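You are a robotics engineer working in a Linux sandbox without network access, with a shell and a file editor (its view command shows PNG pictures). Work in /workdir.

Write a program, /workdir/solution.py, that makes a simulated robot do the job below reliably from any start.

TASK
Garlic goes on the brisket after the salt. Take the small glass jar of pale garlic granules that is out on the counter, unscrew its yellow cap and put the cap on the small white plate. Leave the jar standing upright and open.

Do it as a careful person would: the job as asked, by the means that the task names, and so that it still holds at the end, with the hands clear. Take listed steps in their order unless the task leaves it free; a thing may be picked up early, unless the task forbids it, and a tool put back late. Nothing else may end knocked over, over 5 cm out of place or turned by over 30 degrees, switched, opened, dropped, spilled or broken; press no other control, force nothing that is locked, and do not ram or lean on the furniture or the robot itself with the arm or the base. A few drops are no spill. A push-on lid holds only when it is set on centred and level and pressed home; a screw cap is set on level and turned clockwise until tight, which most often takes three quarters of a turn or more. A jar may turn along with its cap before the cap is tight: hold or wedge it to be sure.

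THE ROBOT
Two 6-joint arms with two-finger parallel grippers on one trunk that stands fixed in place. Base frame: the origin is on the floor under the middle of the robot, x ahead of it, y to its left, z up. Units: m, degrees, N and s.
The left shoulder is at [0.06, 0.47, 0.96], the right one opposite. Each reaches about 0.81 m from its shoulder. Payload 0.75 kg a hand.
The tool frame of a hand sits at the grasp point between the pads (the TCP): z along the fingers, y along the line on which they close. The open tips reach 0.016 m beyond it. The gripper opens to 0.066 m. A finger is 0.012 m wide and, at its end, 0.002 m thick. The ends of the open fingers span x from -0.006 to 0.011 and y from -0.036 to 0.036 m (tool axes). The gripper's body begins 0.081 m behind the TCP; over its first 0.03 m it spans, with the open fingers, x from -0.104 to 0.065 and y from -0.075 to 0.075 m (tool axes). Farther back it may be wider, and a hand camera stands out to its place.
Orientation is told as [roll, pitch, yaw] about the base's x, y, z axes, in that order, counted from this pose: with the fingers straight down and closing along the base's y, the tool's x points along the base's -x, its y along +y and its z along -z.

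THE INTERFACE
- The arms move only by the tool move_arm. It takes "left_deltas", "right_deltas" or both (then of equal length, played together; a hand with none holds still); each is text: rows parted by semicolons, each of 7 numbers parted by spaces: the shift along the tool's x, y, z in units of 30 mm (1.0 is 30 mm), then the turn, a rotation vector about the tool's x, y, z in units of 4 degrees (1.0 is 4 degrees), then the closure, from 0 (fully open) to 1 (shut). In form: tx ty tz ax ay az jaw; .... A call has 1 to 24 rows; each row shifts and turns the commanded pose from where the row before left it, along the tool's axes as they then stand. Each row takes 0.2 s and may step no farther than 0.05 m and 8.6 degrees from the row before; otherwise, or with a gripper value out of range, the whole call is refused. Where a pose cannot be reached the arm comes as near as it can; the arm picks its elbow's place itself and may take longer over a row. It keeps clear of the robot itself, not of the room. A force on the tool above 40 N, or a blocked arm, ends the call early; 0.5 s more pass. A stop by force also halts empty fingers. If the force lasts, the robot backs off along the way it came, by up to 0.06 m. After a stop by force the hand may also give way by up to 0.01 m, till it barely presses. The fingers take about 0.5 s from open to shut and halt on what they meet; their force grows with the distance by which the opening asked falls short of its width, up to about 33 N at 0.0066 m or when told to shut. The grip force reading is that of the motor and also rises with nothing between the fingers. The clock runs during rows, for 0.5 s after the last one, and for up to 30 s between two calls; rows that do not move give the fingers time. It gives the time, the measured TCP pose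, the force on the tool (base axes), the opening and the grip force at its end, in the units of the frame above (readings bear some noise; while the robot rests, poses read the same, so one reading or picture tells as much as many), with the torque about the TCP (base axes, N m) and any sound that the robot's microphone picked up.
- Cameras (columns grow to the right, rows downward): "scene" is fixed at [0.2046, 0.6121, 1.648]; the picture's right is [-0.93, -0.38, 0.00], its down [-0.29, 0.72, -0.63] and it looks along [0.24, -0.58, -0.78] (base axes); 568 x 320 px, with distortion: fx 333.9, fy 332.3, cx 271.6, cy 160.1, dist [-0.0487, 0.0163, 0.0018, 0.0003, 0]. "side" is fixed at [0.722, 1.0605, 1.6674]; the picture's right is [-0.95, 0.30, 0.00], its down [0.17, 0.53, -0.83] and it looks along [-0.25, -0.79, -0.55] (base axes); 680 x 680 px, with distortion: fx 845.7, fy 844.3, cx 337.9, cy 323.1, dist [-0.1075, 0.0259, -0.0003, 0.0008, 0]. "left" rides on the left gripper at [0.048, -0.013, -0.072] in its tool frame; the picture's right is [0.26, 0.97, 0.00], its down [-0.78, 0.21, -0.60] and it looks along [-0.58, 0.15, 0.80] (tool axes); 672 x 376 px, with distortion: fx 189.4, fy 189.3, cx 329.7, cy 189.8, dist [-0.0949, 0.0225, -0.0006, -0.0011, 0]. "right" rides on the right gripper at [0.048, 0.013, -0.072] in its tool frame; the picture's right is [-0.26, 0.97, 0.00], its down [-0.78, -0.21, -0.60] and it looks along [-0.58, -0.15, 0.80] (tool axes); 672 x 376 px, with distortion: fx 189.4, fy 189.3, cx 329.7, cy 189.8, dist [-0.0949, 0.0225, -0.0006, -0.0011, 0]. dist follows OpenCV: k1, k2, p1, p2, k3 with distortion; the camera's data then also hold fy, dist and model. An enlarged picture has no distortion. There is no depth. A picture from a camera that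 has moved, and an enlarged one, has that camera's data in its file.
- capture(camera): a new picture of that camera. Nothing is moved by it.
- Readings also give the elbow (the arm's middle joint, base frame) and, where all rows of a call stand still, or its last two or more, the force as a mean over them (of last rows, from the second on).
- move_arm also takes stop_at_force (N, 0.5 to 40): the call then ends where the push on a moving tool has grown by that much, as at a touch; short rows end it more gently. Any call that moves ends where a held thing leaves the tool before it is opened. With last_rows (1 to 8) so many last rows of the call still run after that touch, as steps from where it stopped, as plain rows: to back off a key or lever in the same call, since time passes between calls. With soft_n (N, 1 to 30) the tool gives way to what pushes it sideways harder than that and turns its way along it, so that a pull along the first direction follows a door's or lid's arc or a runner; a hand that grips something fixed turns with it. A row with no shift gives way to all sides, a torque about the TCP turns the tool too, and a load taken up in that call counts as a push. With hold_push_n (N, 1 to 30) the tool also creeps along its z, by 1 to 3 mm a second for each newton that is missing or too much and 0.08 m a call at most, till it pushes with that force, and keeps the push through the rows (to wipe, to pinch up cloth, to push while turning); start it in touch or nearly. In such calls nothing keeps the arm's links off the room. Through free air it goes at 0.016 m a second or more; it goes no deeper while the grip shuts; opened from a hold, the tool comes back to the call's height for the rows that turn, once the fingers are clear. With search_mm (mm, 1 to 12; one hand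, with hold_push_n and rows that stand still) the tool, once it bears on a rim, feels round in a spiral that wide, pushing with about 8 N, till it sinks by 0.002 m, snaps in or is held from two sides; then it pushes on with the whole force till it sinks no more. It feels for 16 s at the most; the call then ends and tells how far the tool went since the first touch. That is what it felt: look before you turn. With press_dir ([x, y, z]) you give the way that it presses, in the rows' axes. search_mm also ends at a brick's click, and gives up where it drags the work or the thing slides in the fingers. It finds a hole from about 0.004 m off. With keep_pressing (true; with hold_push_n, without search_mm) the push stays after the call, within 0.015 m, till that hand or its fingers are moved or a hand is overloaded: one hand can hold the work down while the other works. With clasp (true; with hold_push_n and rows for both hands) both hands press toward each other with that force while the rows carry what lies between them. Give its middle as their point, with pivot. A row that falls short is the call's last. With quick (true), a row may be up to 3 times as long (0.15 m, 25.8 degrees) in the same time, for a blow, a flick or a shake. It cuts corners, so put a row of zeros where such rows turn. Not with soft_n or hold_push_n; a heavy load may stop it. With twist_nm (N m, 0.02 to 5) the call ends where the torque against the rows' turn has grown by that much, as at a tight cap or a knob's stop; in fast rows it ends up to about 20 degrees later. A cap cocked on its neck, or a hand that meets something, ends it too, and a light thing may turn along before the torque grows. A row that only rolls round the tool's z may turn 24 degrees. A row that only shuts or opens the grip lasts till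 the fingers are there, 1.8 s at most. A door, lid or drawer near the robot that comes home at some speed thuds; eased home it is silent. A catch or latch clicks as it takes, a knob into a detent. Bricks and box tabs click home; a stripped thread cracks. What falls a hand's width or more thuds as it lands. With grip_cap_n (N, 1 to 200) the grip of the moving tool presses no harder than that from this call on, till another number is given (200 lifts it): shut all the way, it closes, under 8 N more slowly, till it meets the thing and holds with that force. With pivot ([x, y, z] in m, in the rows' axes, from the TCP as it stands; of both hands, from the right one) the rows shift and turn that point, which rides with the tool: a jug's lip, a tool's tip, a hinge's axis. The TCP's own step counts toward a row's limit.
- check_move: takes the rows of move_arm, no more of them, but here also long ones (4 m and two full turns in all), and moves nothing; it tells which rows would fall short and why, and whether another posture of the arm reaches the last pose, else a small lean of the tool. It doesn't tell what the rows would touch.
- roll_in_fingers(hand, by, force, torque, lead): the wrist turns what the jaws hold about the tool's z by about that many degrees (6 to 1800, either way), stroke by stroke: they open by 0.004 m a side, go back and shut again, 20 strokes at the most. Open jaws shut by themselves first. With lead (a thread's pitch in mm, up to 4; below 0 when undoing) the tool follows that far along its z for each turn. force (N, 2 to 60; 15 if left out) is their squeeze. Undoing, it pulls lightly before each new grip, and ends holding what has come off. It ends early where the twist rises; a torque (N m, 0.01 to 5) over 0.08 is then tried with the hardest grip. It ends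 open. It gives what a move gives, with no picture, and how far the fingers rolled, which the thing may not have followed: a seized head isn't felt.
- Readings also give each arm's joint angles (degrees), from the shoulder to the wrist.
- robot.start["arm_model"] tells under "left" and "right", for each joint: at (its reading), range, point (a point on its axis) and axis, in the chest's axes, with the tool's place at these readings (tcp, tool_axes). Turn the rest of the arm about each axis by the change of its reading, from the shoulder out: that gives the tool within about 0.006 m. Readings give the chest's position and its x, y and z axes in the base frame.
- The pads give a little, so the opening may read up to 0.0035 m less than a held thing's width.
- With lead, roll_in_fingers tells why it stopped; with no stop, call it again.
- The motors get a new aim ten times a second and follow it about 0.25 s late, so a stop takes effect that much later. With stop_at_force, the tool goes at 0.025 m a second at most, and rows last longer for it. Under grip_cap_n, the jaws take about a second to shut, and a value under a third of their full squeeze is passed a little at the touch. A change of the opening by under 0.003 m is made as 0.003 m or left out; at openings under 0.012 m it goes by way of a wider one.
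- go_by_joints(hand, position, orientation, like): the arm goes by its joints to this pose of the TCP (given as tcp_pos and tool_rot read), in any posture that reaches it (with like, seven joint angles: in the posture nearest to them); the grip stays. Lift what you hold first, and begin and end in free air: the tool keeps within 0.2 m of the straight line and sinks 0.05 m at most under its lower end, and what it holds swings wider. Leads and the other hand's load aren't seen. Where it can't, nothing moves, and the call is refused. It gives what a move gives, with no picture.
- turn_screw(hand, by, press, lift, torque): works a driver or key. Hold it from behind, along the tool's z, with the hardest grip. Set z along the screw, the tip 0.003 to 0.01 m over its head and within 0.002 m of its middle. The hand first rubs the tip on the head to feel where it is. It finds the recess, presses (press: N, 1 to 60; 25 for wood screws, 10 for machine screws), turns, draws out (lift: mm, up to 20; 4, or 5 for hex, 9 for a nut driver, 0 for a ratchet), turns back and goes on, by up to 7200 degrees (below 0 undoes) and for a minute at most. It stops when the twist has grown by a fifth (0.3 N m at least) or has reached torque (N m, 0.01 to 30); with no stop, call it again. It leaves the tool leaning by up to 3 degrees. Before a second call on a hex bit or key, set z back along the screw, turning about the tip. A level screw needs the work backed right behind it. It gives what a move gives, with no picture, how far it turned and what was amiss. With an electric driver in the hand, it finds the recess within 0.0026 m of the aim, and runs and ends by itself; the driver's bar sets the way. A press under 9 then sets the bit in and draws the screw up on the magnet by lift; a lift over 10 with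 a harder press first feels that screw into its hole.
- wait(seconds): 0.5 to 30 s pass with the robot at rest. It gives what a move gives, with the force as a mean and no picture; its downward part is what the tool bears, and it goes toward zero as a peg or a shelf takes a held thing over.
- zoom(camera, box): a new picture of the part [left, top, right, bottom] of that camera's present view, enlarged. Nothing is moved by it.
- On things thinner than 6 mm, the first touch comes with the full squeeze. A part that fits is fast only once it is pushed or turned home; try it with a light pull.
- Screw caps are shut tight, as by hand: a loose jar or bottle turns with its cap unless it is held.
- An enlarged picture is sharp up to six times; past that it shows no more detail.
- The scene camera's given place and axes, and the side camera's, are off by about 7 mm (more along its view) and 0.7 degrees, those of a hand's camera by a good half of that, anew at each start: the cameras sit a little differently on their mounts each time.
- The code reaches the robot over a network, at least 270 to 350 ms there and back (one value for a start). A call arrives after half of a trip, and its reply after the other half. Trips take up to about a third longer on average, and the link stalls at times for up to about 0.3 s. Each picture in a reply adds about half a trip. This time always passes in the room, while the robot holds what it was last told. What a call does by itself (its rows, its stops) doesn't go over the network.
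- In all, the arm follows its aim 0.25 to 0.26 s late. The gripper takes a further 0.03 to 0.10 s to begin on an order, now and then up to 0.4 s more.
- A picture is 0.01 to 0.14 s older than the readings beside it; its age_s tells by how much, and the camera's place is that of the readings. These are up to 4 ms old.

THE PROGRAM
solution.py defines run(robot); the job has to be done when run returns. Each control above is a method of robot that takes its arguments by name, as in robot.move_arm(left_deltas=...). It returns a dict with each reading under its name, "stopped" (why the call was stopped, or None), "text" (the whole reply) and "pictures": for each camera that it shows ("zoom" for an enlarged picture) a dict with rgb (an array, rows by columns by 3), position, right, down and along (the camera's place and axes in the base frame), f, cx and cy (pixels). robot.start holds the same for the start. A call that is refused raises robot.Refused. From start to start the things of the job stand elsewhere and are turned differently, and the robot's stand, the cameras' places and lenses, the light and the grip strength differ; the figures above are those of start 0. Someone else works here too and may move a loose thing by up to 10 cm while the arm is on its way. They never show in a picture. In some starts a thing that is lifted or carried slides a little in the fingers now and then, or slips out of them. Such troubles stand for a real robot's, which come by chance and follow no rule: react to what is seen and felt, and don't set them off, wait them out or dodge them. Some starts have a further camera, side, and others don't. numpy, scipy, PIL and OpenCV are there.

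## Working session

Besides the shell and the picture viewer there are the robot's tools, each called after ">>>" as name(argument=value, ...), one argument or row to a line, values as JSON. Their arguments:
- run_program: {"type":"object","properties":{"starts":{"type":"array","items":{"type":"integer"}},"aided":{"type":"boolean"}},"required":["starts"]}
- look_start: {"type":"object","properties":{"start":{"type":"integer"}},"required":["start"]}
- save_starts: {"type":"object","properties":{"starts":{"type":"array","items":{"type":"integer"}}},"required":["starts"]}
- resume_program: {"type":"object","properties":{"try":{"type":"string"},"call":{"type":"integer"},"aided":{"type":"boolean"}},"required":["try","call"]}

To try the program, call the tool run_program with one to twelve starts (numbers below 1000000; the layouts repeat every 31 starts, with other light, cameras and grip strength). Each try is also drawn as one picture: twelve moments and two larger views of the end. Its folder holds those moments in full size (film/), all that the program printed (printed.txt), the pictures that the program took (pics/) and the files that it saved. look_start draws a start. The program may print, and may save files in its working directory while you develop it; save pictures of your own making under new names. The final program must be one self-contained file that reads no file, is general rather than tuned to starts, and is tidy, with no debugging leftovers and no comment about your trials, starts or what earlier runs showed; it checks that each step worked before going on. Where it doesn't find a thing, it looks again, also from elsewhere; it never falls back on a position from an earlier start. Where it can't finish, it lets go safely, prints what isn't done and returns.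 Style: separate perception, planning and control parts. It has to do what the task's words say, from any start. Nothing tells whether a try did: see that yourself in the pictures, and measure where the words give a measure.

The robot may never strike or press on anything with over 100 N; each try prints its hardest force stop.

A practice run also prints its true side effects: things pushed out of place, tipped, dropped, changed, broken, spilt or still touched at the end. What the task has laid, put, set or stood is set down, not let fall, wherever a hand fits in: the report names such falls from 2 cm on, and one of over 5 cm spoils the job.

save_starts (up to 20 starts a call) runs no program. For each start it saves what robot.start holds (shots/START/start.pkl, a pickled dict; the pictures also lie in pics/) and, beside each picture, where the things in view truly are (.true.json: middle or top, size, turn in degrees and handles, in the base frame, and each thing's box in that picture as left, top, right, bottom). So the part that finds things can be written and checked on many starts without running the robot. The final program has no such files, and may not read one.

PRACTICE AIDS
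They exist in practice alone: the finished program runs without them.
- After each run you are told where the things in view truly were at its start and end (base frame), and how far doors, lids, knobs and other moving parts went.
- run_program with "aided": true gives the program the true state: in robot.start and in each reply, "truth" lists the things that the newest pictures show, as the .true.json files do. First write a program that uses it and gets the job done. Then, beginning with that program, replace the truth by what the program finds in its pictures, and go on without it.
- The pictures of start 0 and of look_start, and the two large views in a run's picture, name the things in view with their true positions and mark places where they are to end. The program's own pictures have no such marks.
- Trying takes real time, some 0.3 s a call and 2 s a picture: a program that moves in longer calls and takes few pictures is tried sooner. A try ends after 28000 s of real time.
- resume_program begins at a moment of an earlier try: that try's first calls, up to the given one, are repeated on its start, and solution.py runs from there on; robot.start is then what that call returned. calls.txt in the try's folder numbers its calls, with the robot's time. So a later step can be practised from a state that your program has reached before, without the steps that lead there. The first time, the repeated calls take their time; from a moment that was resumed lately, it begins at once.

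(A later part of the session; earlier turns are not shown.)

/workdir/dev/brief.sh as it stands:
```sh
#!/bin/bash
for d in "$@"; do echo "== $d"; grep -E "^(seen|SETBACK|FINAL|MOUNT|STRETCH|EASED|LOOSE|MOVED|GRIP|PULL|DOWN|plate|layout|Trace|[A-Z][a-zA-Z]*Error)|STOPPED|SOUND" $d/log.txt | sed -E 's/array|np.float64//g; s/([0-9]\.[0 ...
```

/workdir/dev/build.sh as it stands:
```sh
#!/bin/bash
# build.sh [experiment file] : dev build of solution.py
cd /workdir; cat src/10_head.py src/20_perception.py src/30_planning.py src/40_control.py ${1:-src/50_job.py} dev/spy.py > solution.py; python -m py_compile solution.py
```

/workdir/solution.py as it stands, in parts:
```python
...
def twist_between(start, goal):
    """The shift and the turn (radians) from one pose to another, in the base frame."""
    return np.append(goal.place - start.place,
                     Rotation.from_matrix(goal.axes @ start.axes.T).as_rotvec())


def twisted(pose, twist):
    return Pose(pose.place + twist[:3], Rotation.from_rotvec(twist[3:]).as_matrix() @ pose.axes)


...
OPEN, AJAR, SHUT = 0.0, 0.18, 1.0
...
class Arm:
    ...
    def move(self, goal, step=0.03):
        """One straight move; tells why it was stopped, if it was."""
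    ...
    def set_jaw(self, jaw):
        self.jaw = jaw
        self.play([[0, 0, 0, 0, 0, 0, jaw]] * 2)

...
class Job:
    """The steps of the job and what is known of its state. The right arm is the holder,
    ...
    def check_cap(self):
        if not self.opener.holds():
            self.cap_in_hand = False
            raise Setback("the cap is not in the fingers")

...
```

>>> run_program(
  starts=[137,138,142,143,144,145,146,147,148,149,150,151],
)

```text
start 137: the program ran to its end; ended at 181 s after 120 calls; force stops 0; side effects: none; picture: runs/020_start137/film.png
truly, at the start (base frame, m): spice jar middle [0.529, -0.072, 0.96], turned -72.0 degrees; side plate middle [0.411, 0.234, 0.92], turned -120.0 degrees; lid middle [0.529, -0.072, 1.004], turned -72.0 degrees; paper towel on the roll middle [0.639, -0.383, 1.067], its own corners [[0.706, -0.399, 0.93], [0.707, -0.398, 1.201], [0.648, -0.315, 1.204], [0.653, -0.314, 0.933]], 3% lying open; paper towel on the roll middle [0.659, -0.343, 1.066], its own corners [[0.583, -0.379, 0.93], [0.563, -0.358, 1.2], [0.707, -0.398, 1.201], [0.707, -0.399, 0.93]], 5% lying open; roll of paper towels middle [0.658, -0.37, 1.069], turned -90.0 degrees; pepper lid middle [0.702, -0.166, 1.039], turned -125.0 degrees; wooden towel holder middle [0.658, -0.37, 1.089], turned -65.0 degrees; jar of black pepper middle [0.702, -0.166, 0.977], turned -125.0 degrees
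truly, at the end (base frame, m): spice jar middle [0.406, 0.064, 0.96], turned -48.0 degrees; side plate middle [0.411, 0.234, 0.92], turned -120.0 degrees; paper towel on the roll middle [0.639, -0.383, 1.067], its own corners [[0.706, -0.399, 0.93], [0.707, -0.398, 1.201], [0.648, -0.315, 1.204], [0.653, -0.314, 0.933]], 3% lying open; paper towel on the roll middle [0.659, -0.343, 1.066], its own corners [[0.583, -0.379, 0.93], [0.563, -0.358, 1.2], [0.707, -0.398, 1.201], [0.707, -0.399, 0.93]], 5% lying open; roll of paper towels middle [0.658, -0.37, 1.069], turned -90.0 degrees; wooden towel holder middle [0.658, -0.37, 1.089], turned -65.0 degrees; lid middle [0.419, 0.233, 0.925], turned 24.0 degrees; pepper lid middle [0.702, -0.166, 1.039], turned -125.0 degrees; jar of black pepper middle [0.702, -0.166, 0.977], turned -125.0 degrees; cap of the dish soap middle [0.622, 0.68, 1.117], turned 80.0 degrees; tap lever middle [0.64, 0.58, 0.98], turned to -0.0 degrees (shut 0.0, open 40.0); mixer tap spout middle [0.718, 0.52, 1.181], turned to 0.0 degrees (shut 0.0, open 60.0); bottle of dish soap middle [0.622, 0.68, 1.017], turned 80.0 degrees
truly, parts that move: tap lever turns from 0 (shut) to 40 (open) degrees: -0 at the start, -0 to -0 on the way, -0 at the end; mixer tap spout turns from 0 (shut) to 60 (open) degrees: 0 at the start, 0 to 0 on the way, 0 at the end
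Done: the jar stands open and its cap lies on the plate.

start 138: the program ran to its end; ended at 194 s after 131 calls; force stops 0; side effects: none; picture: runs/020_start138/film.png
truly, at the start (base frame, m): spice jar middle [0.469, -0.038, 0.96], turned -71.0 degrees; side plate middle [0.439, 0.18, 0.92], turned -97.0 degrees; lid middle [0.469, -0.038, 1.004], turned -71.0 degrees; pepper lid middle [0.702, -0.266, 1.039], turned -125.0 degrees; jar of black pepper middle [0.702, -0.266, 0.977], turned -125.0 degrees; paper towel on the roll middle [0.658, -0.443, 1.066], its own corners [[0.583, -0.479, 0.93], [0.563, -0.458, 1.2], [0.707, -0.498, 1.201], [0.707, -0.499, 0.93]], 5% lying open
truly, at the end (base frame, m): spice jar middle [0.414, 0.02, 0.96], turned -53.0 degrees; side plate middle [0.439, 0.18, 0.92], turned -97.0 degrees; paper towel on the roll middle [0.658, -0.443, 1.066], its own corners [[0.583, -0.479, 0.93], [0.563, -0.458, 1.2], [0.707, -0.498, 1.201], [0.707, -0.499, 0.93]], 5% lying open; paper towel on the roll middle [0.639, -0.483, 1.067], its own corners [[0.706, -0.499, 0.93], [0.707, -0.498, 1.201], [0.648, -0.415, 1.204], [0.653, -0.414, 0.933]], 3% lying open; roll of paper towels middle [0.658, -0.47, 1.069], turned -90.0 degrees; pepper lid middle [0.702, -0.266, 1.039], turned -125.0 degrees; jar of black pepper middle [0.702, -0.266, 0.977], turned -125.0 degrees; cap of the dish soap middle [0.622, 0.58, 1.117], turned 80.0 degrees; wooden towel holder middle [0.658, -0.47, 1.089], turned -65.0 degrees; lid middle [0.438, 0.177, 0.925], turned 24.0 degrees; tap lever middle [0.64, 0.48, 0.98], turned to -0.0 degrees (shut 0.0, open 40.0); bottle of dish soap middle [0.622, 0.58, 1.017], turned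 80.0 degrees; mixer tap spout middle [0.718, 0.42, 1.181], turned to 0.0 degrees (shut 0.0, open 60.0)
truly, parts that move: tap lever turns from 0 (shut) to 40 (open) degrees: -0 at the start, -0 to -0 on the way, -0 at the end; mixer tap spout turns from 0 (shut) to 60 (open) degrees: 0 at the start, 0 to 0 on the way, 0 at the end
Done: the jar stands open and its cap lies on the plate.

start 142: the program ran to its end; ended at 175 s after 113 calls; force stops 0; side effects: none; picture: runs/020_start142/film.png
truly, at the start (base frame, m): spice jar middle [0.419, -0.1, 0.96], turned -122.0 degrees; side plate middle [0.457, 0.268, 0.92], turned 5.0 degrees; lid middle [0.419, -0.1, 1.004], turned -122.0 degrees; cap of the dish soap middle [0.622, 0.63, 1.117], turned 80.0 degrees; tap lever middle [0.64, 0.53, 0.98], turned to -0.0 degrees (shut 0.0, open 40.0); bottle of dish soap middle [0.622, 0.63, 1.017], turned 80.0 degrees; mixer tap spout middle [0.718, 0.47, 1.181], turned to 0.0 degrees (shut 0.0, open 60.0); sponge middle [0.62, 0.75, 0.927]; paper towel on the roll middle [0.659, -0.393, 1.066], its own corners [[0.583, -0.429, 0.93], [0.563, -0.408, 1.2], [0.707, -0.448, 1.201], [0.707, -0.449, 0.93]], 5% lying open; paper towel on the roll middle [0.639, -0.433, 1.067], its own corners [[0.706, -0.449, 0.93], [0.707, -0.448, 1.201], [0.648, -0.365, 1.204], [0.653, -0.364, 0.933]], 3% lying open; pepper lid middle [0.702, -0.216, 1.039], turned -125.0 degrees; roll of paper towels middle [0.658, -0.42, 1.069], turned -90.0 degrees; jar of black pepper middle [0.702, -0.216, 0.977], turned -125.0 degrees
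truly, at the end (base frame, m): spice jar middle [0.428, 0.106, 0.96], turned -105.0 degrees; side plate middle [0.457, 0.268, 0.92], turned 5.0 degrees; paper towel on the roll middle [0.639, -0.433, 1.067], its own corners [[0.706, -0.449, 0.93], [0.707, -0.448, 1.201], [0.648, -0.365, 1.204], [0.653, -0.364, 0.933]], 3% lying open; paper towel on the roll middle [0.659, -0.393, 1.066], its own corners [[0.583, -0.429, 0.93], [0.563, -0.408, 1.2], [0.707, -0.448, 1.201], [0.707, -0.449, 0.93]], 5% lying open; roll of paper towels middle [0.658, -0.42, 1.069], turned -90.0 degrees; lid middle [0.455, 0.273, 0.925], turned -19.0 degrees; wooden towel holder middle [0.658, -0.42, 1.089], turned -65.0 degrees; pepper lid middle [0.702, -0.216, 1.039], turned -125.0 degrees; jar of black pepper middle [0.702, -0.216, 0.977], turned -125.0 degrees; cap of the dish soap middle [0.622, 0.63, 1.117], turned 80.0 degrees; tap lever middle [0.64, 0.53, 0.98], turned to -0.0 degrees (shut 0.0, open 40.0); mixer tap spout middle [0.718, 0.47, 1.181], turned to 0.0 degrees (shut 0.0, open 60.0); bottle of dish soap middle [0.622, 0.63, 1.017], turned 80.0 degrees
truly, parts that move: tap lever turns from 0 (shut) to 40 (open) degrees: -0 at the start, -0 to -0 on the way, -0 at the end; mixer tap spout turns from 0 (shut) to 60 (open) degrees: 0 at the start, 0 to 0 on the way, 0 at the end
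Done: the jar stands open and its cap lies on the plate.

start 143: the program ran to its end; ended at 175 s after 120 calls; force stops 0; side effects: none; picture: runs/020_start143/film.png
truly, at the start (base frame, m): spice jar middle [0.523, -0.059, 0.96], turned -51.0 degrees; side plate middle [0.421, 0.219, 0.92], turned -134.0 degrees; lid middle [0.523, -0.059, 1.004], turned -51.0 degrees
truly, at the end (base frame, m): spice jar middle [0.388, 0.065, 0.96], turned -32.0 degrees; side plate middle [0.421, 0.219, 0.92], turned -134.0 degrees; paper towel on the roll middle [0.639, -0.433, 1.067], its own corners [[0.706, -0.449, 0.93], [0.707, -0.448, 1.201], [0.648, -0.365, 1.204], [0.653, -0.364, 0.933]], 3% lying open; paper towel on the roll middle [0.659, -0.392, 1.066], its own corners [[0.583, -0.429, 0.93], [0.563, -0.408, 1.2], [0.707, -0.448, 1.201], [0.707, -0.448, 0.93]], 5% lying open; roll of paper towels middle [0.658, -0.42, 1.069], turned -90.0 degrees; wooden towel holder middle [0.658, -0.42, 1.089], turned -65.0 degrees; lid middle [0.425, 0.224, 0.925], turned 43.0 degrees; pepper lid middle [0.703, -0.216, 1.039], turned -125.0 degrees; jar of black pepper middle [0.703, -0.216, 0.977], turned -125.0 degrees; cap of the dish soap middle [0.622, 0.63, 1.117], turned 80.0 degrees; tap lever middle [0.64, 0.53, 0.98], turned to -0.0 degrees (shut 0.0, open 40.0); mixer tap spout middle [0.718, 0.47, 1.181], turned to 0.0 degrees (shut 0.0, open 60.0); bottle of dish soap middle [0.622, 0.63, 1.017], turned 80.0 degrees
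truly, parts that move: tap lever turns from 0 (shut) to 40 (open) degrees: -0 at the start, -0 to -0 on the way, -0 at the end; mixer tap spout turns from 0 (shut) to 60 (open) degrees: 0 at the start, 0 to 0 on the way, 0 at the end
Done: the jar stands open and its cap lies on the plate.

start 144: the program ran to its end; ended at 172 s after 119 calls; force stops 0; side effects: none; picture: runs/020_start144/film.png
truly, at the start (base frame, m): spice jar middle [0.422, -0.177, 0.96], turned 106.0 degrees; side plate middle [0.398, 0.059, 0.92], turned 110.0 degrees; lid middle [0.422, -0.177, 1.004], turned 106.0 degrees; cap of the dish soap middle [0.622, 0.58, 1.117], turned 80.0 degrees; paper towel on the roll middle [0.639, -0.483, 1.067], its own corners [[0.706, -0.499, 0.93], [0.707, -0.498, 1.201], [0.648, -0.415, 1.204], [0.653, -0.414, 0.933]], 3% lying open; paper towel on the roll middle [0.659, -0.442, 1.066], its own corners [[0.583, -0.479, 0.93], [0.563, -0.458, 1.2], [0.707, -0.498, 1.201], [0.707, -0.498, 0.93]], 5% lying open; roll of paper towels middle [0.658, -0.47, 1.069], turned -90.0 degrees; bottle of dish soap middle [0.622, 0.58, 1.017], turned 80.0 degrees; tap lever middle [0.64, 0.48, 0.98], turned to -0.0 degrees (shut 0.0, open 40.0); wooden towel holder middle [0.658, -0.47, 1.089], turned -65.0 degrees; pepper lid middle [0.703, -0.266, 1.039], turned -125.0 degrees; mixer tap spout middle [0.718, 0.42, 1.181], turned to 0.0 degrees (shut 0.0, open 60.0); jar of black pepper middle [0.703, -0.266, 0.977], turned -125.0 degrees
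truly, at the end (base frame, m): spice jar middle [0.36, -0.106, 0.96], turned 120.0 degrees; side plate middle [0.398, 0.059, 0.92], turned 110.0 degrees; paper towel on the roll middle [0.659, -0.442, 1.066], its own corners [[0.583, -0.479, 0.93], [0.563, -0.458, 1.2], [0.707, -0.498, 1.201], [0.707, -0.498, 0.93]], 5% lying open; paper towel on the roll middle [0.639, -0.483, 1.067], its own corners [[0.706, -0.499, 0.93], [0.707, -0.498, 1.201], [0.648, -0.415, 1.204], [0.653, -0.414, 0.933]], 3% lying open; roll of paper towels middle [0.658, -0.47, 1.069], turned -90.0 degrees; pepper lid middle [0.703, -0.266, 1.039], turned -125.0 degrees; jar of black pepper middle [0.703, -0.266, 0.977], turned -125.0 degrees; cap of the dish soap middle [0.622, 0.58, 1.117], turned 80.0 degrees; wooden towel holder middle [0.658, -0.47, 1.089], turned -65.0 degrees; tap lever middle [0.64, 0.48, 0.98], turned to -0.0 degrees (shut 0.0, open 40.0); bottle of dish soap middle [0.622, 0.58, 1.017], turned 80.0 degrees; mixer tap spout middle [0.718, 0.42, 1.181], turned to 0.0 degrees (shut 0.0, open 60.0); lid middle [0.388, 0.068, 0.925], turned -177.0 degrees
truly, parts that move: tap lever turns from 0 (shut) to 40 (open) degrees: -0 at the start, -0 to -0 on the way, -0 at the end; mixer tap spout turns from 0 (shut) to 60 (open) degrees: 0 at the start, 0 to 0 on the way, 0 at the end
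Done: the jar stands open and its cap lies on the plate.

start 145: the program ran to its end; ended at 207 s after 142 calls; force stops 0; side effects: none; picture: runs/020_start145/film.png
truly, at the start (base frame, m): spice jar middle [0.443, 0.01, 0.96], turned 88.0 degrees; side plate middle [0.481, 0.208, 0.92], turned 17.0 degrees; lid middle [0.443, 0.01, 1.004], turned 88.0 degrees
truly, at the end (base frame, m): spice jar middle [0.386, 0.067, 0.96], turned 104.0 degrees; side plate middle [0.481, 0.208, 0.92], turned 17.0 degrees; paper towel on the roll middle [0.689, -0.433, 1.067], its own corners [[0.756, -0.449, 0.93], [0.757, -0.448, 1.201], [0.698, -0.365, 1.204], [0.703, -0.364, 0.933]], 3% lying open; paper towel on the roll middle [0.709, -0.393, 1.066], its own corners [[0.633, -0.429, 0.93], [0.613, -0.408, 1.2], [0.757, -0.448, 1.201], [0.757, -0.449, 0.93]], 5% lying open; roll of paper towels middle [0.708, -0.42, 1.069], turned -90.0 degrees; lid middle [0.453, 0.204, 0.925], turned 172.0 degrees; wooden towel holder middle [0.708, -0.42, 1.089], turned -65.0 degrees; pepper lid middle [0.752, -0.216, 1.039], turned -125.0 degrees; jar of black pepper middle [0.752, -0.216, 0.977], turned -125.0 degrees; cap of the dish soap middle [0.672, 0.63, 1.117], turned 80.0 degrees; tap lever middle [0.69, 0.53, 0.98], turned to -0.0 degrees (shut 0.0, open 40.0)
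truly, parts that move: tap lever turns from 0 (shut) to 40 (open) degrees: -0 at the start, -0 to -0 on the way, -0 at the end; mixer tap spout turns from 0 (shut) to 60 (open) degrees: 0 at the start, 0 to 0 on the way, 0 at the end
Setback: the jar has slid in the fingers
Setback: the cap is not in the fingers
Done: the jar stands open and its cap lies on the plate.

start 146: the program ran to its end; ended at 167 s after 111 calls; force stops 0; side effects: none; picture: runs/020_start146/film.png
truly, at the start (base frame, m): spice jar middle [0.523, -0.032, 0.96], turned 117.0 degrees; side plate middle [0.407, 0.275, 0.92], turned -98.0 degrees; lid middle [0.523, -0.032, 1.004], turned 117.0 degrees; paper towel on the roll middle [0.659, -0.343, 1.066], its own corners [[0.583, -0.379, 0.93], [0.563, -0.358, 1.2], [0.707, -0.398, 1.201], [0.707, -0.399, 0.93]], 5% lying open; paper towel on the roll middle [0.639, -0.383, 1.067], its own corners [[0.706, -0.399, 0.93], [0.707, -0.398, 1.201], [0.648, -0.315, 1.204], [0.653, -0.314, 0.933]], 3% lying open; roll of paper towels middle [0.658, -0.37, 1.069], turned -90.0 degrees; pepper lid middle [0.702, -0.166, 1.039], turned -125.0 degrees; jar of black pepper middle [0.702, -0.166, 0.977], turned -125.0 degrees; wooden towel holder middle [0.658, -0.37, 1.089], turned -65.0 degrees
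truly, at the end (base frame, m): spice jar middle [0.4, 0.095, 0.96], turned 139.0 degrees; side plate middle [0.407, 0.275, 0.92], turned -99.0 degrees; paper towel on the roll middle [0.639, -0.383, 1.067], its own corners [[0.706, -0.399, 0.93], [0.707, -0.398, 1.201], [0.648, -0.315, 1.204], [0.653, -0.314, 0.933]], 3% lying open; paper towel on the roll middle [0.659, -0.343, 1.066], its own corners [[0.583, -0.379, 0.93], [0.563, -0.358, 1.2], [0.707, -0.398, 1.201], [0.707, -0.399, 0.93]], 5% lying open; roll of paper towels middle [0.658, -0.37, 1.069], turned -90.0 degrees; lid middle [0.401, 0.271, 0.925], turned -150.0 degrees; wooden towel holder middle [0.658, -0.37, 1.089], turned -65.0 degrees; pepper lid middle [0.702, -0.166, 1.039], turned -125.0 degrees; jar of black pepper middle [0.702, -0.166, 0.977], turned -125.0 degrees; cap of the dish soap middle [0.622, 0.68, 1.117], turned 80.0 degrees; tap lever middle [0.64, 0.58, 0.98], turned to -0.0 degrees (shut 0.0, open 40.0); mixer tap spout middle [0.718, 0.52, 1.181], turned to 0.0 degrees (shut 0.0, open 60.0); bottle of dish soap middle [0.622, 0.68, 1.017], turned 80.0 degrees
truly, parts that move: tap lever turns from 0 (shut) to 40 (open) degrees: -0 at the start, -0 to -0 on the way, -0 at the end; mixer tap spout turns from 0 (shut) to 60 (open) degrees: 0 at the start, 0 to 0 on the way, 0 at the end
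Done: the jar stands open and its cap lies on the plate.

start 147: the program ran to its end; ended at 177 s after 120 calls; force stops 0; side effects: none; picture: runs/020_start147/film.png
truly, at the start (base frame, m): spice jar middle [0.473, -0.06, 0.96], turned -74.0 degrees; side plate middle [0.43, 0.194, 0.92], turned 97.0 degrees; lid middle [0.473, -0.06, 1.004], turned -74.0 degrees; paper towel on the roll middle [0.639, -0.383, 1.067], its own corners [[0.706, -0.399, 0.93], [0.707, -0.398, 1.201], [0.648, -0.315, 1.204], [0.653, -0.314, 0.933]], 3% lying open; paper towel on the roll middle [0.659, -0.343, 1.066], its own corners [[0.583, -0.379, 0.93], [0.563, -0.358, 1.2], [0.707, -0.398, 1.201], [0.707, -0.399, 0.93]], 5% lying open; roll of paper towels middle [0.658, -0.37, 1.069], turned -90.0 degrees; pepper lid middle [0.702, -0.166, 1.039], turned -125.0 degrees
truly, at the end (base frame, m): spice jar middle [0.355, 0.048, 0.96], turned -60.0 degrees; side plate middle [0.43, 0.194, 0.92], turned 97.0 degrees; paper towel on the roll middle [0.639, -0.383, 1.067], its own corners [[0.706, -0.399, 0.93], [0.707, -0.398, 1.201], [0.648, -0.315, 1.204], [0.653, -0.314, 0.933]], 3% lying open; paper towel on the roll middle [0.659, -0.343, 1.066], its own corners [[0.583, -0.379, 0.93], [0.563, -0.358, 1.2], [0.707, -0.398, 1.201], [0.707, -0.399, 0.93]], 5% lying open; roll of paper towels middle [0.658, -0.37, 1.069], turned -90.0 degrees; wooden towel holder middle [0.658, -0.37, 1.089], turned -65.0 degrees; lid middle [0.43, 0.195, 0.925], turned 12.0 degrees; pepper lid middle [0.702, -0.166, 1.039], turned -125.0 degrees; jar of black pepper middle [0.702, -0.166, 0.977], turned -125.0 degrees; cap of the dish soap middle [0.622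, 0.68, 1.117], turned 80.0 degrees; tap lever middle [0.64, 0.58, 0.98], turned to -0.0 degrees (shut 0.0, open 40.0); mixer tap spout middle [0.718, 0.52, 1.181], turned to 0.0 degrees (shut 0.0, open 60.0); bottle of dish soap middle [0.622, 0.68, 1.017], turned 80.0 degrees
truly, parts that move: tap lever turns from 0 (shut) to 40 (open) degrees: -0 at the start, -0 to -0 on the way, -0 at the end; mixer tap spout turns from 0 (shut) to 60 (open) degrees: 0 at the start, 0 to 0 on the way, 0 at the end
Done: the jar stands open and its cap lies on the plate.

start 148: the program ran to its end; ended at 180 s after 125 calls; force stops 0; side effects: none; picture: runs/020_start148/film.png
truly, at the start (base frame, m): spice jar middle [0.456, 0.005, 0.96], turned 170.0 degrees; side plate middle [0.457, 0.205, 0.92], turned -137.0 degrees; lid middle [0.456, 0.005, 1.004], turned 170.0 degrees
truly, at the end (base frame, m): spice jar middle [0.415, 0.048, 0.96], turned 175.0 degrees; side plate middle [0.457, 0.205, 0.92], turned -137.0 degrees; paper towel on the roll middle [0.689, -0.383, 1.067], its own corners [[0.756, -0.399, 0.93], [0.757, -0.398, 1.201], [0.698, -0.315, 1.204], [0.703, -0.314, 0.933]], 3% lying open; paper towel on the roll middle [0.709, -0.343, 1.066], its own corners [[0.633, -0.379, 0.93], [0.613, -0.358, 1.2], [0.757, -0.398, 1.201], [0.757, -0.399, 0.93]], 5% lying open; roll of paper towels middle [0.708, -0.37, 1.069], turned -90.0 degrees; lid middle [0.452, 0.206, 0.925], turned -104.0 degrees; wooden towel holder middle [0.708, -0.37, 1.089], turned -65.0 degrees; pepper lid middle [0.752, -0.166, 1.039], turned -125.0 degrees; jar of black pepper middle [0.752, -0.166, 0.977], turned -125.0 degrees
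truly, parts that move: tap lever turns from 0 (shut) to 40 (open) degrees: -0 at the start, -0 to -0 on the way, -0 at the end
Done: the jar stands open and its cap lies on the plate.

start 149: the program ran to its end; ended at 189 s after 123 calls; force stops 0; side effects: none; picture: runs/020_start149/film.png
truly, at the start (base frame, m): spice jar middle [0.49, -0.099, 0.96], turned 2.0 degrees; side plate middle [0.42, 0.258, 0.92], turned -77.0 degrees; lid middle [0.49, -0.099, 1.004], turned 2.0 degrees; paper towel on the roll middle [0.689, -0.383, 1.067], its own corners [[0.756, -0.399, 0.93], [0.757, -0.398, 1.201], [0.698, -0.315, 1.204], [0.703, -0.314, 0.933]], 3% lying open; paper towel on the roll middle [0.709, -0.343, 1.066], its own corners [[0.633, -0.379, 0.93], [0.613, -0.358, 1.2], [0.757, -0.398, 1.201], [0.757, -0.399, 0.93]], 5% lying open; roll of paper towels middle [0.708, -0.37, 1.069], turned -90.0 degrees; wooden towel holder middle [0.708, -0.37, 1.089], turned -65.0 degrees; pepper lid middle [0.752, -0.166, 1.039], turned -125.0 degrees
truly, at the end (base frame, m): spice jar middle [0.414, 0.088, 0.96], turned 21.0 degrees; side plate middle [0.42, 0.258, 0.92], turned -76.0 degrees; paper towel on the roll middle [0.689, -0.383, 1.067], its own corners [[0.756, -0.399, 0.93], [0.757, -0.398, 1.201], [0.698, -0.315, 1.204], [0.703, -0.314, 0.933]], 3% lying open; lid middle [0.419, 0.253, 0.925], turned 97.0 degrees; paper towel on the roll middle [0.709, -0.343, 1.066], its own corners [[0.633, -0.379, 0.93], [0.613, -0.358, 1.2], [0.757, -0.398, 1.201], [0.757, -0.399, 0.93]], 5% lying open; roll of paper towels middle [0.708, -0.37, 1.069], turned -90.0 degrees; wooden towel holder middle [0.708, -0.37, 1.089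], turned -65.0 degrees; pepper lid middle [0.752, -0.166, 1.039], turned -125.0 degrees; jar of black pepper middle [0.752, -0.166, 0.977], turned -125.0 degrees
truly, parts that move: tap lever turns from 0 (shut) to 40 (open) degrees: -0 at the start, -0 to -0 on the way, -0 at the end
Done: the jar stands open and its cap lies on the plate.

start 150: the program ran to its end; ended at 183 s after 122 calls; force stops 0; side effects: none; picture: runs/020_start150/film.png
truly, at the start (base frame, m): spice jar middle [0.439, -0.055, 0.96], turned -149.0 degrees; side plate middle [0.429, 0.168, 0.92], turned 154.0 degrees; lid middle [0.439, -0.055, 1.004], turned -149.0 degrees
truly, at the end (base frame, m): spice jar middle [0.404, -0.004, 0.96], turned -139.0 degrees; side plate middle [0.429, 0.168, 0.92], turned 154.0 degrees; paper towel on the roll middle [0.689, -0.483, 1.067], its own corners [[0.756, -0.499, 0.93], [0.757, -0.498, 1.201], [0.698, -0.415, 1.204], [0.703, -0.414, 0.933]], 3% lying open; paper towel on the roll middle [0.709, -0.442, 1.066], its own corners [[0.633, -0.479, 0.93], [0.613, -0.458, 1.2], [0.757, -0.498, 1.201], [0.757, -0.498, 0.93]], 5% lying open; lid middle [0.43, 0.171, 0.925], turned -72.0 degrees; roll of paper towels middle [0.708, -0.47, 1.069], turned -90.0 degrees; pepper lid middle [0.753, -0.266, 1.039], turned -125.0 degrees; jar of black pepper middle [0.753, -0.266, 0.977], turned -125.0 degrees; cap of the dish soap middle [0.672, 0.58, 1.117], turned 80.0 degrees; wooden towel holder middle [0.708, -0.47, 1.089], turned -65.0 degrees; tap lever middle [0.69, 0.48, 0.98], turned to -0.0 degrees (shut 0.0, open 40.0); bottle of dish soap middle [0.672, 0.58, 1.017], turned 80.0 degrees
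truly, parts that move: tap lever turns from 0 (shut) to 40 (open) degrees: -0 at the start, -0 to -0 on the way, -0 at the end
Done: the jar stands open and its cap lies on the plate.

start 151: the program ran to its end; ended at 176 s after 117 calls; force stops 0; side effects: none; picture: runs/020_start151/film.png
truly, at the start (base frame, m): spice jar middle [0.461, -0.05, 0.96], turned -13.0 degrees; side plate middle [0.428, 0.174, 0.92], turned -162.0 degrees; lid middle [0.461, -0.05, 1.004], turned -13.0 degrees
truly, at the end (base frame, m): spice jar middle [0.411, 0.008, 0.96], turned -7.0 degrees; side plate middle [0.428, 0.174, 0.92], turned -162.0 degrees; paper towel on the roll middle [0.689, -0.433, 1.067], its own corners [[0.756, -0.449, 0.93], [0.757, -0.448, 1.201], [0.698, -0.365, 1.204], [0.703, -0.364, 0.933]], 3% lying open; paper towel on the roll middle [0.709, -0.392, 1.066], its own corners [[0.633, -0.429, 0.93], [0.613, -0.408, 1.2], [0.757, -0.448, 1.201], [0.757, -0.448, 0.93]], 5% lying open; roll of paper towels middle [0.708, -0.42, 1.069], turned -90.0 degrees; lid middle [0.434, 0.175, 0.925], turned 78.0 degrees; wooden towel holder middle [0.708, -0.42, 1.089], turned -65.0 degrees; pepper lid middle [0.753, -0.216, 1.039], turned -125.0 degrees; jar of black pepper middle [0.753, -0.216, 0.977], turned -125.0 degrees; cap of the dish soap middle [0.672, 0.63, 1.117], turned 80.0 degrees; tap lever middle [0.69, 0.53, 0.98], turned to -0.0 degrees (shut 0.0, open 40.0)
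truly, parts that move: tap lever turns from 0 (shut) to 40 (open) degrees: -0 at the start, -0 to -0 on the way, -0 at the end
Done: the jar stands open and its cap lies on the plate.
```

```bash
cd /workdir && W=170 dev/brief.sh runs/020_start145; grep -n -B16 -A3 "SETBACK the cap" runs/020_start145/log.txt | cut -c1-240; grep -h -E "STRETCH|EASED" runs/020_start*/log.txt | sed -E 's/(\.[0-9]{3})[0-9]+/\1/' | awk '{print $1,$2,$3}' | sort | awk '{printf "%s ", $NF} END {print ""}'
```

```text
== runs/020_start145
MOUNT right [ 3.3 0.8 -0.3] 0.066
seen right (([ -6.6, -4.3, -15.9]), ([ 3. , -0.3]), ([ 30.2, -1.9, 139.4]))
seen right (([13.3, -3.3, 5.4]), ([3.4, 0.7]), ([-49.6, -6.4, 82. ]))
seen right (([-8.4, -1.1, -0.7]), ([4.4, 0.5]), ([-48.6, 2.9, 22.8]))
seen right (([1.3, 1.2, 4.7]), ([ 1.5, -0.3]), ([-45.7, 1.5, -7.8]))
seen right (([-1.7, -1. , -1.8]), ([ 4.3, -0.1]), ([-36.9, -0.4, -10.4]))
layout [ 0.434 -0.001 0.900] [0.474 0.196 0.91 ] 0.329 station Station(foot=([0.379, 0.055 , 0.91 ]), axis=([-0.042, 0.055, 0.997]))
seen right (([-1. , 0.4, -8.6]), ([4.5, 0.4]), ([-28.5, 0.2, -8.4]))
SETBACK the jar has slid in the fingers
EASED right 0.1
MOUNT right [ 3.5 0.8 -0.5] 0.066
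seen right (([-13.1, -2.1, -13.9]), ([ 3. , -0.5]), ([ 32.2, 1.9, 133.8]))
seen right (([15.6, -4.7, 3.3]), ([3.5, 0.6]), ([-50. , -10.7, 86.4]))
seen right (([-9.3, -1.9, -0.5]), ([4.5, 0.4]), ([-45.8, 1.3, 23. ]))
seen right (([1.4, 1.3, 4.6]), ([ 1.4, -0.3]), ([-45.6, 1.1, -8.7]))
seen right (([-1.9, -0.8, -2.7]), ([ 4.4, -0.2]), ([-37.9, -0.3, -9.6]))
layout [ 0.434 -0.001 0.900] [0.474 0.196 0.91 ] 0.329 station Station(foot=([0.379, 0.055 , 0.91 ]), axis=([-0.042, 0.055, 0.997]))
seen right (([-0.2, 0.2, 0.1]), ([ 4.5, -0. ]), ([-37.9, 0. , -9.7]))
seen right (([1.3, 1.8, 2.4]), ([1. , 0.8]), ([-40.8, 0.7, -8.4]))
EASED right 0.2
EASED right 0.1
seen right (([ 1.6, -0.3, 0.4]), ([-0.7, 4.1]), ([-41.4, -0.5, -7.4]))
MOUNT left [-7. -3. -0.4] 0.066
MOUNT left [-7. -3. -0.4] 0.066
seen left (([-3.1, 8.7, 10.1]), ([-3.2, 3.9]), ([ 9.4, 73.5, 71. ]))
STRETCH 0.567
seen left (([-1.2, -1.3, -0.4]), ([-3.3, 3.1]), ([ 1.9, 0.9, 43. ]))
seen left (([ 0.2, 0.3, -0.4]), ([-3.5, 3.9]), ([ 2.5, -2.1, 7.9]))
GRIP 0.037 0.040 [0.382 0.059 0.956]
seen left (([-3.4, -1.9, 0.4]), ([-3.4, 3.4]), ([-1.2, 2.1, 10. ]))
GRIP 0.037 0.039 [0.382 0.059 0.956]
seen left (([-0.3, -0.2, 0.6]), ([-3.5, 3.2]), ([ 2.6, -0.3, 5.1]))
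GRIP 0.038 0.039 [0.381 0.06 0.956]
seen left (([-1.5, 0.5, 1. ]), ([-3.7, 3.2]), ([ 0.8, -0.1, 10.4]))
GRIP 0.037 0.039 [0.380 0.060 0.956]
seen left (([ 0.4, -0.4, 0.8]), ([-3.5, 3.2]), ([ 3.2, -0.6, 10.9]))
GRIP 0.038 0.039 [0.382 0.059 0.956]
PULL 0.006 [0.381 0.060 0.956] 0.038
plate [0.474 0.196 0.91 ] (([0.477, 0.206, 0.91 ]), np.float32(0.623)) 0.037
plate [0.477 0.206 0.91 ] (([0.48 , 0.206, 0.91 ]), np.float32(0.404)) 0.037
 l [0.458, 0.203, 0.985] [0.0, -0.1, 7.9] F[-4.9, 2.9, -2.0] T[0.01, -0.13, 0.01] gap 0.0 24.3 q[34, 25, 0, 70, 0, 86, 42] STOPPED stopped in row 1 (left hand): the held 
SETBACK the cap is not in the fingers
EASED right -0.2
seen right None
plate [0.48 0.206 0.91 ] (([0.477, 0.203, 0.91 ]), np.float32(0.757)) 0.065
FINAL [-0.025 -0.000 0. ]
315-#110 move_arm {'left_deltas': 2} t=160.3
316-      l [0.4046, 0.1063, 1.0608] [4.7, -2.1, -111.5] F[16.8, -17.9, 6.2] T[-0.29, -0.37, 0.06] gap 0.0382 32.2 q[47, 27, 0, 52, 0, 96, -65]
317-MV left way [31. 39. 10.] err [ 1.5 -1.1 -4.2] [-0.1  0.4 -0. ]
318-#111 move_arm {'left_deltas': 20} t=165.2
319-      l [0.4275, 0.1902, 1.0355] [-0.2, 0.4, 5.9] F[17.5, -14.4, 5.7] T[0.3, 0.24, -0.03] gap 0.0377 31.3 q[37, 21, 0, 66, 0, 93, 43]
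320-MV left way [ 23.  84. -26.] err [ 0.  -0.4  0.5] [-0.2  0.4 -0.6]
321-#112 capture {'camera': 'left'} t=None
322-plate [0.4742 0.196  0.91  ] (array([0.477, 0.206, 0.91 ]), np.float32(0.62397337)) 0.0377
323-#113 move_arm {'left_deltas': 2} t=167.2
324-      l [0.457, 0.2029, 0.9909] [-0.3, -0.4, 7.9] F[1.6, -1.1, 5.5] T[0.15, 0.37, 0.07] gap 0.0377 32.0 q[34, 24, 0, 69, 0, 86, 42]
325-MV left way [ 28.  13. -50.] err [ 1.8 -0.2  5.9] [-0.2 -0.4  0.2]
326-#114 capture {'camera': 'left'} t=None
327-plate [0.477 0.206 0.91 ] (array([0.48 , 0.206, 0.91 ]), np.float32(0.40463495)) 0.0377
328-#115 move_arm {'left_deltas': 3} t=169.5
329-      l [0.4583, 0.2036, 0.9854] [0.0, -0.1, 7.9] F[-4.9, 2.9, -2.0] T[0.01, -0.13, 0.01] gap 0.0 24.3 q[34, 25, 0, 70, 0, 86, 42] STOPPED stopped in row 1 (left hand): the held thing left the tool; the commanded pose is now the measure
330-MV left way [ 26.   4. -36.] err [-24.7  -2.8  30.4] [ 0.  -0.1  0.1]
331:SETBACK the cap is not in the fingers
332-#116 move_arm {'left_deltas': 2} t=170.9
333-      l [0.4582, 0.2034, 0.9854] [-0.1, 0.0, 8.0] F[4.2, -2.9, 2.6] T[0.24, 0.24, -0.01] gap 0.0538 0.1 q[34, 25, 0, 70, 0, 86, 42]
334-#117 move_arm {'left_deltas': 3} t=172.4
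-0.4 0.0 0.0 0.1 0.1 0.1 0.2 0.3 0.3 0.4 0.4 -0.1 -0.2 -0.2 -0.2 -0.2 -0.2 -0.2 -0.2 -0.4 -0.4 -0.4 -0.4 -0.4 -0.5 -0.5 -0.5 -0.5 -0.6 -0.6 0.0 0.0 0.0 0.0 0.0 0.0 0.1 0.1 0.1 0.1 0.1 0.1 0.2 0.2 0.2 0.2 0.3 0.3 0.528 0.542 0.549 0.551 0.554 0.560 0.564 0.567 0.567 0.568 0.576 0.578 0.589 0.595 0.596 0.598 0.598 0.603 
```

View /workdir/runs/020_start145/film.png

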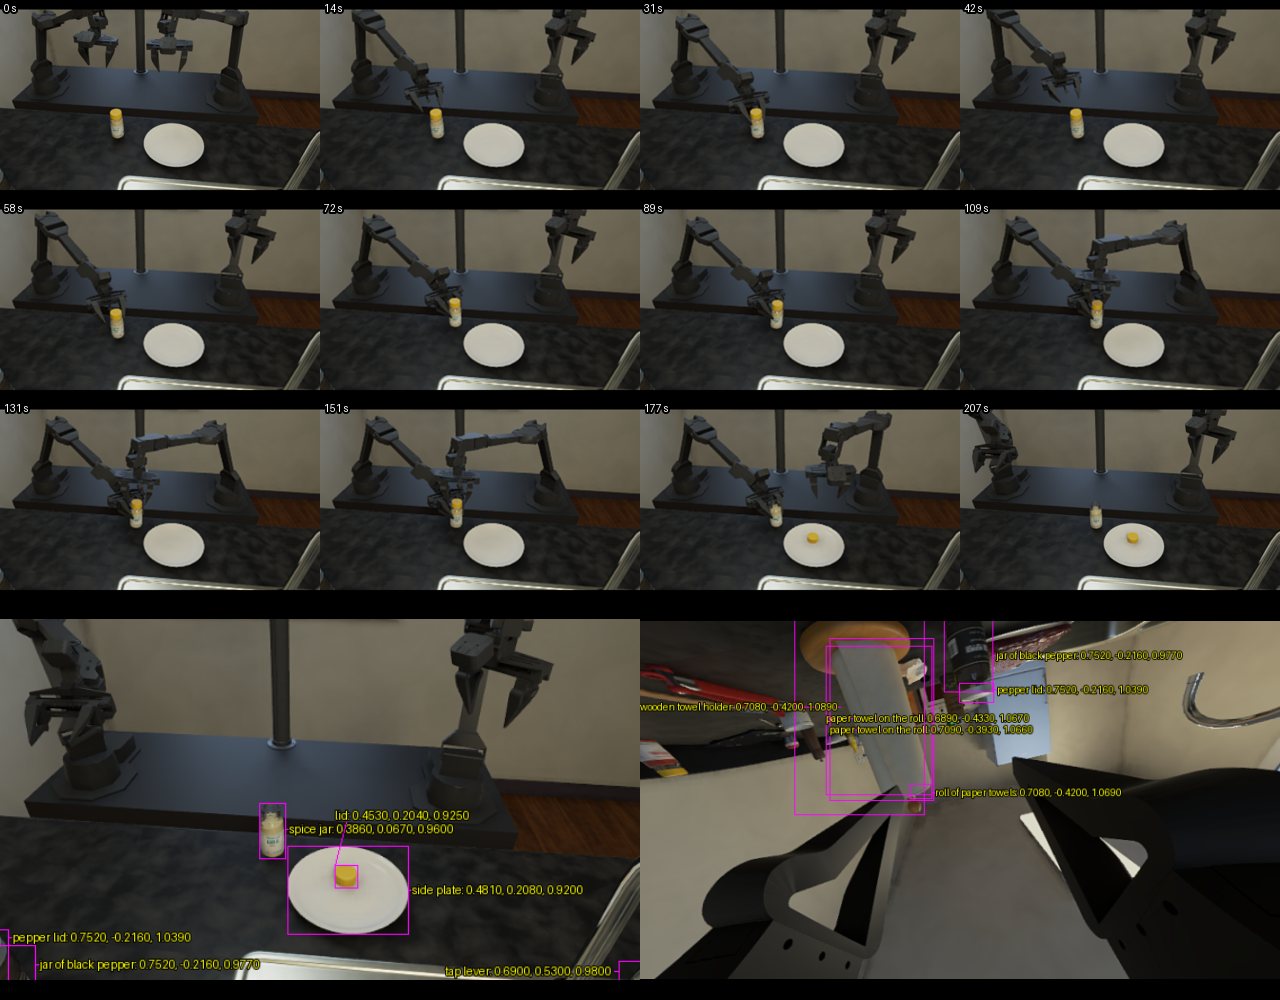

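```bash
cd /workdir && cat dev/drop.py
```

```text
_bring = Job.bring_cap
def _drop_once(self):
    if not hasattr(self, '_dropped'):
        self._dropped = True
        self.opener.set_jaw(AJAR); self.opener.set_jaw(SHUT)
    _bring(self)
Job.bring_cap = _drop_once
ROUNDS = 5
```

```bash
cd /workdir && cat > dev/drop.py <<'E'

_carry = Job.carry_cap
def _carry_and_drop(self, goal, within, step=0.03):
    self._n = getattr(self, '_n', 0) + 1
    kind = int(abs(self.rig.robot.start['left_tcp_pos'][0]) * 1e4) % 3
    if self._n == 2 + min(kind, 1):
        if kind == 2:
            self.opener.move(twisted(self.opener.pose, 0.4 * twist_between(self.opener.pose, goal)))
        print('drop kind', kind)
        self.opener.set_jaw(AJAR); self.opener.set_jaw(SHUT); self.check_cap()
    _carry(self, goal, within, step)
Job.carry_cap = _carry_and_drop
ROUNDS = 6
E
dev/build.sh && cat dev/drop.py >> solution.py
```

```text
(no output)
```

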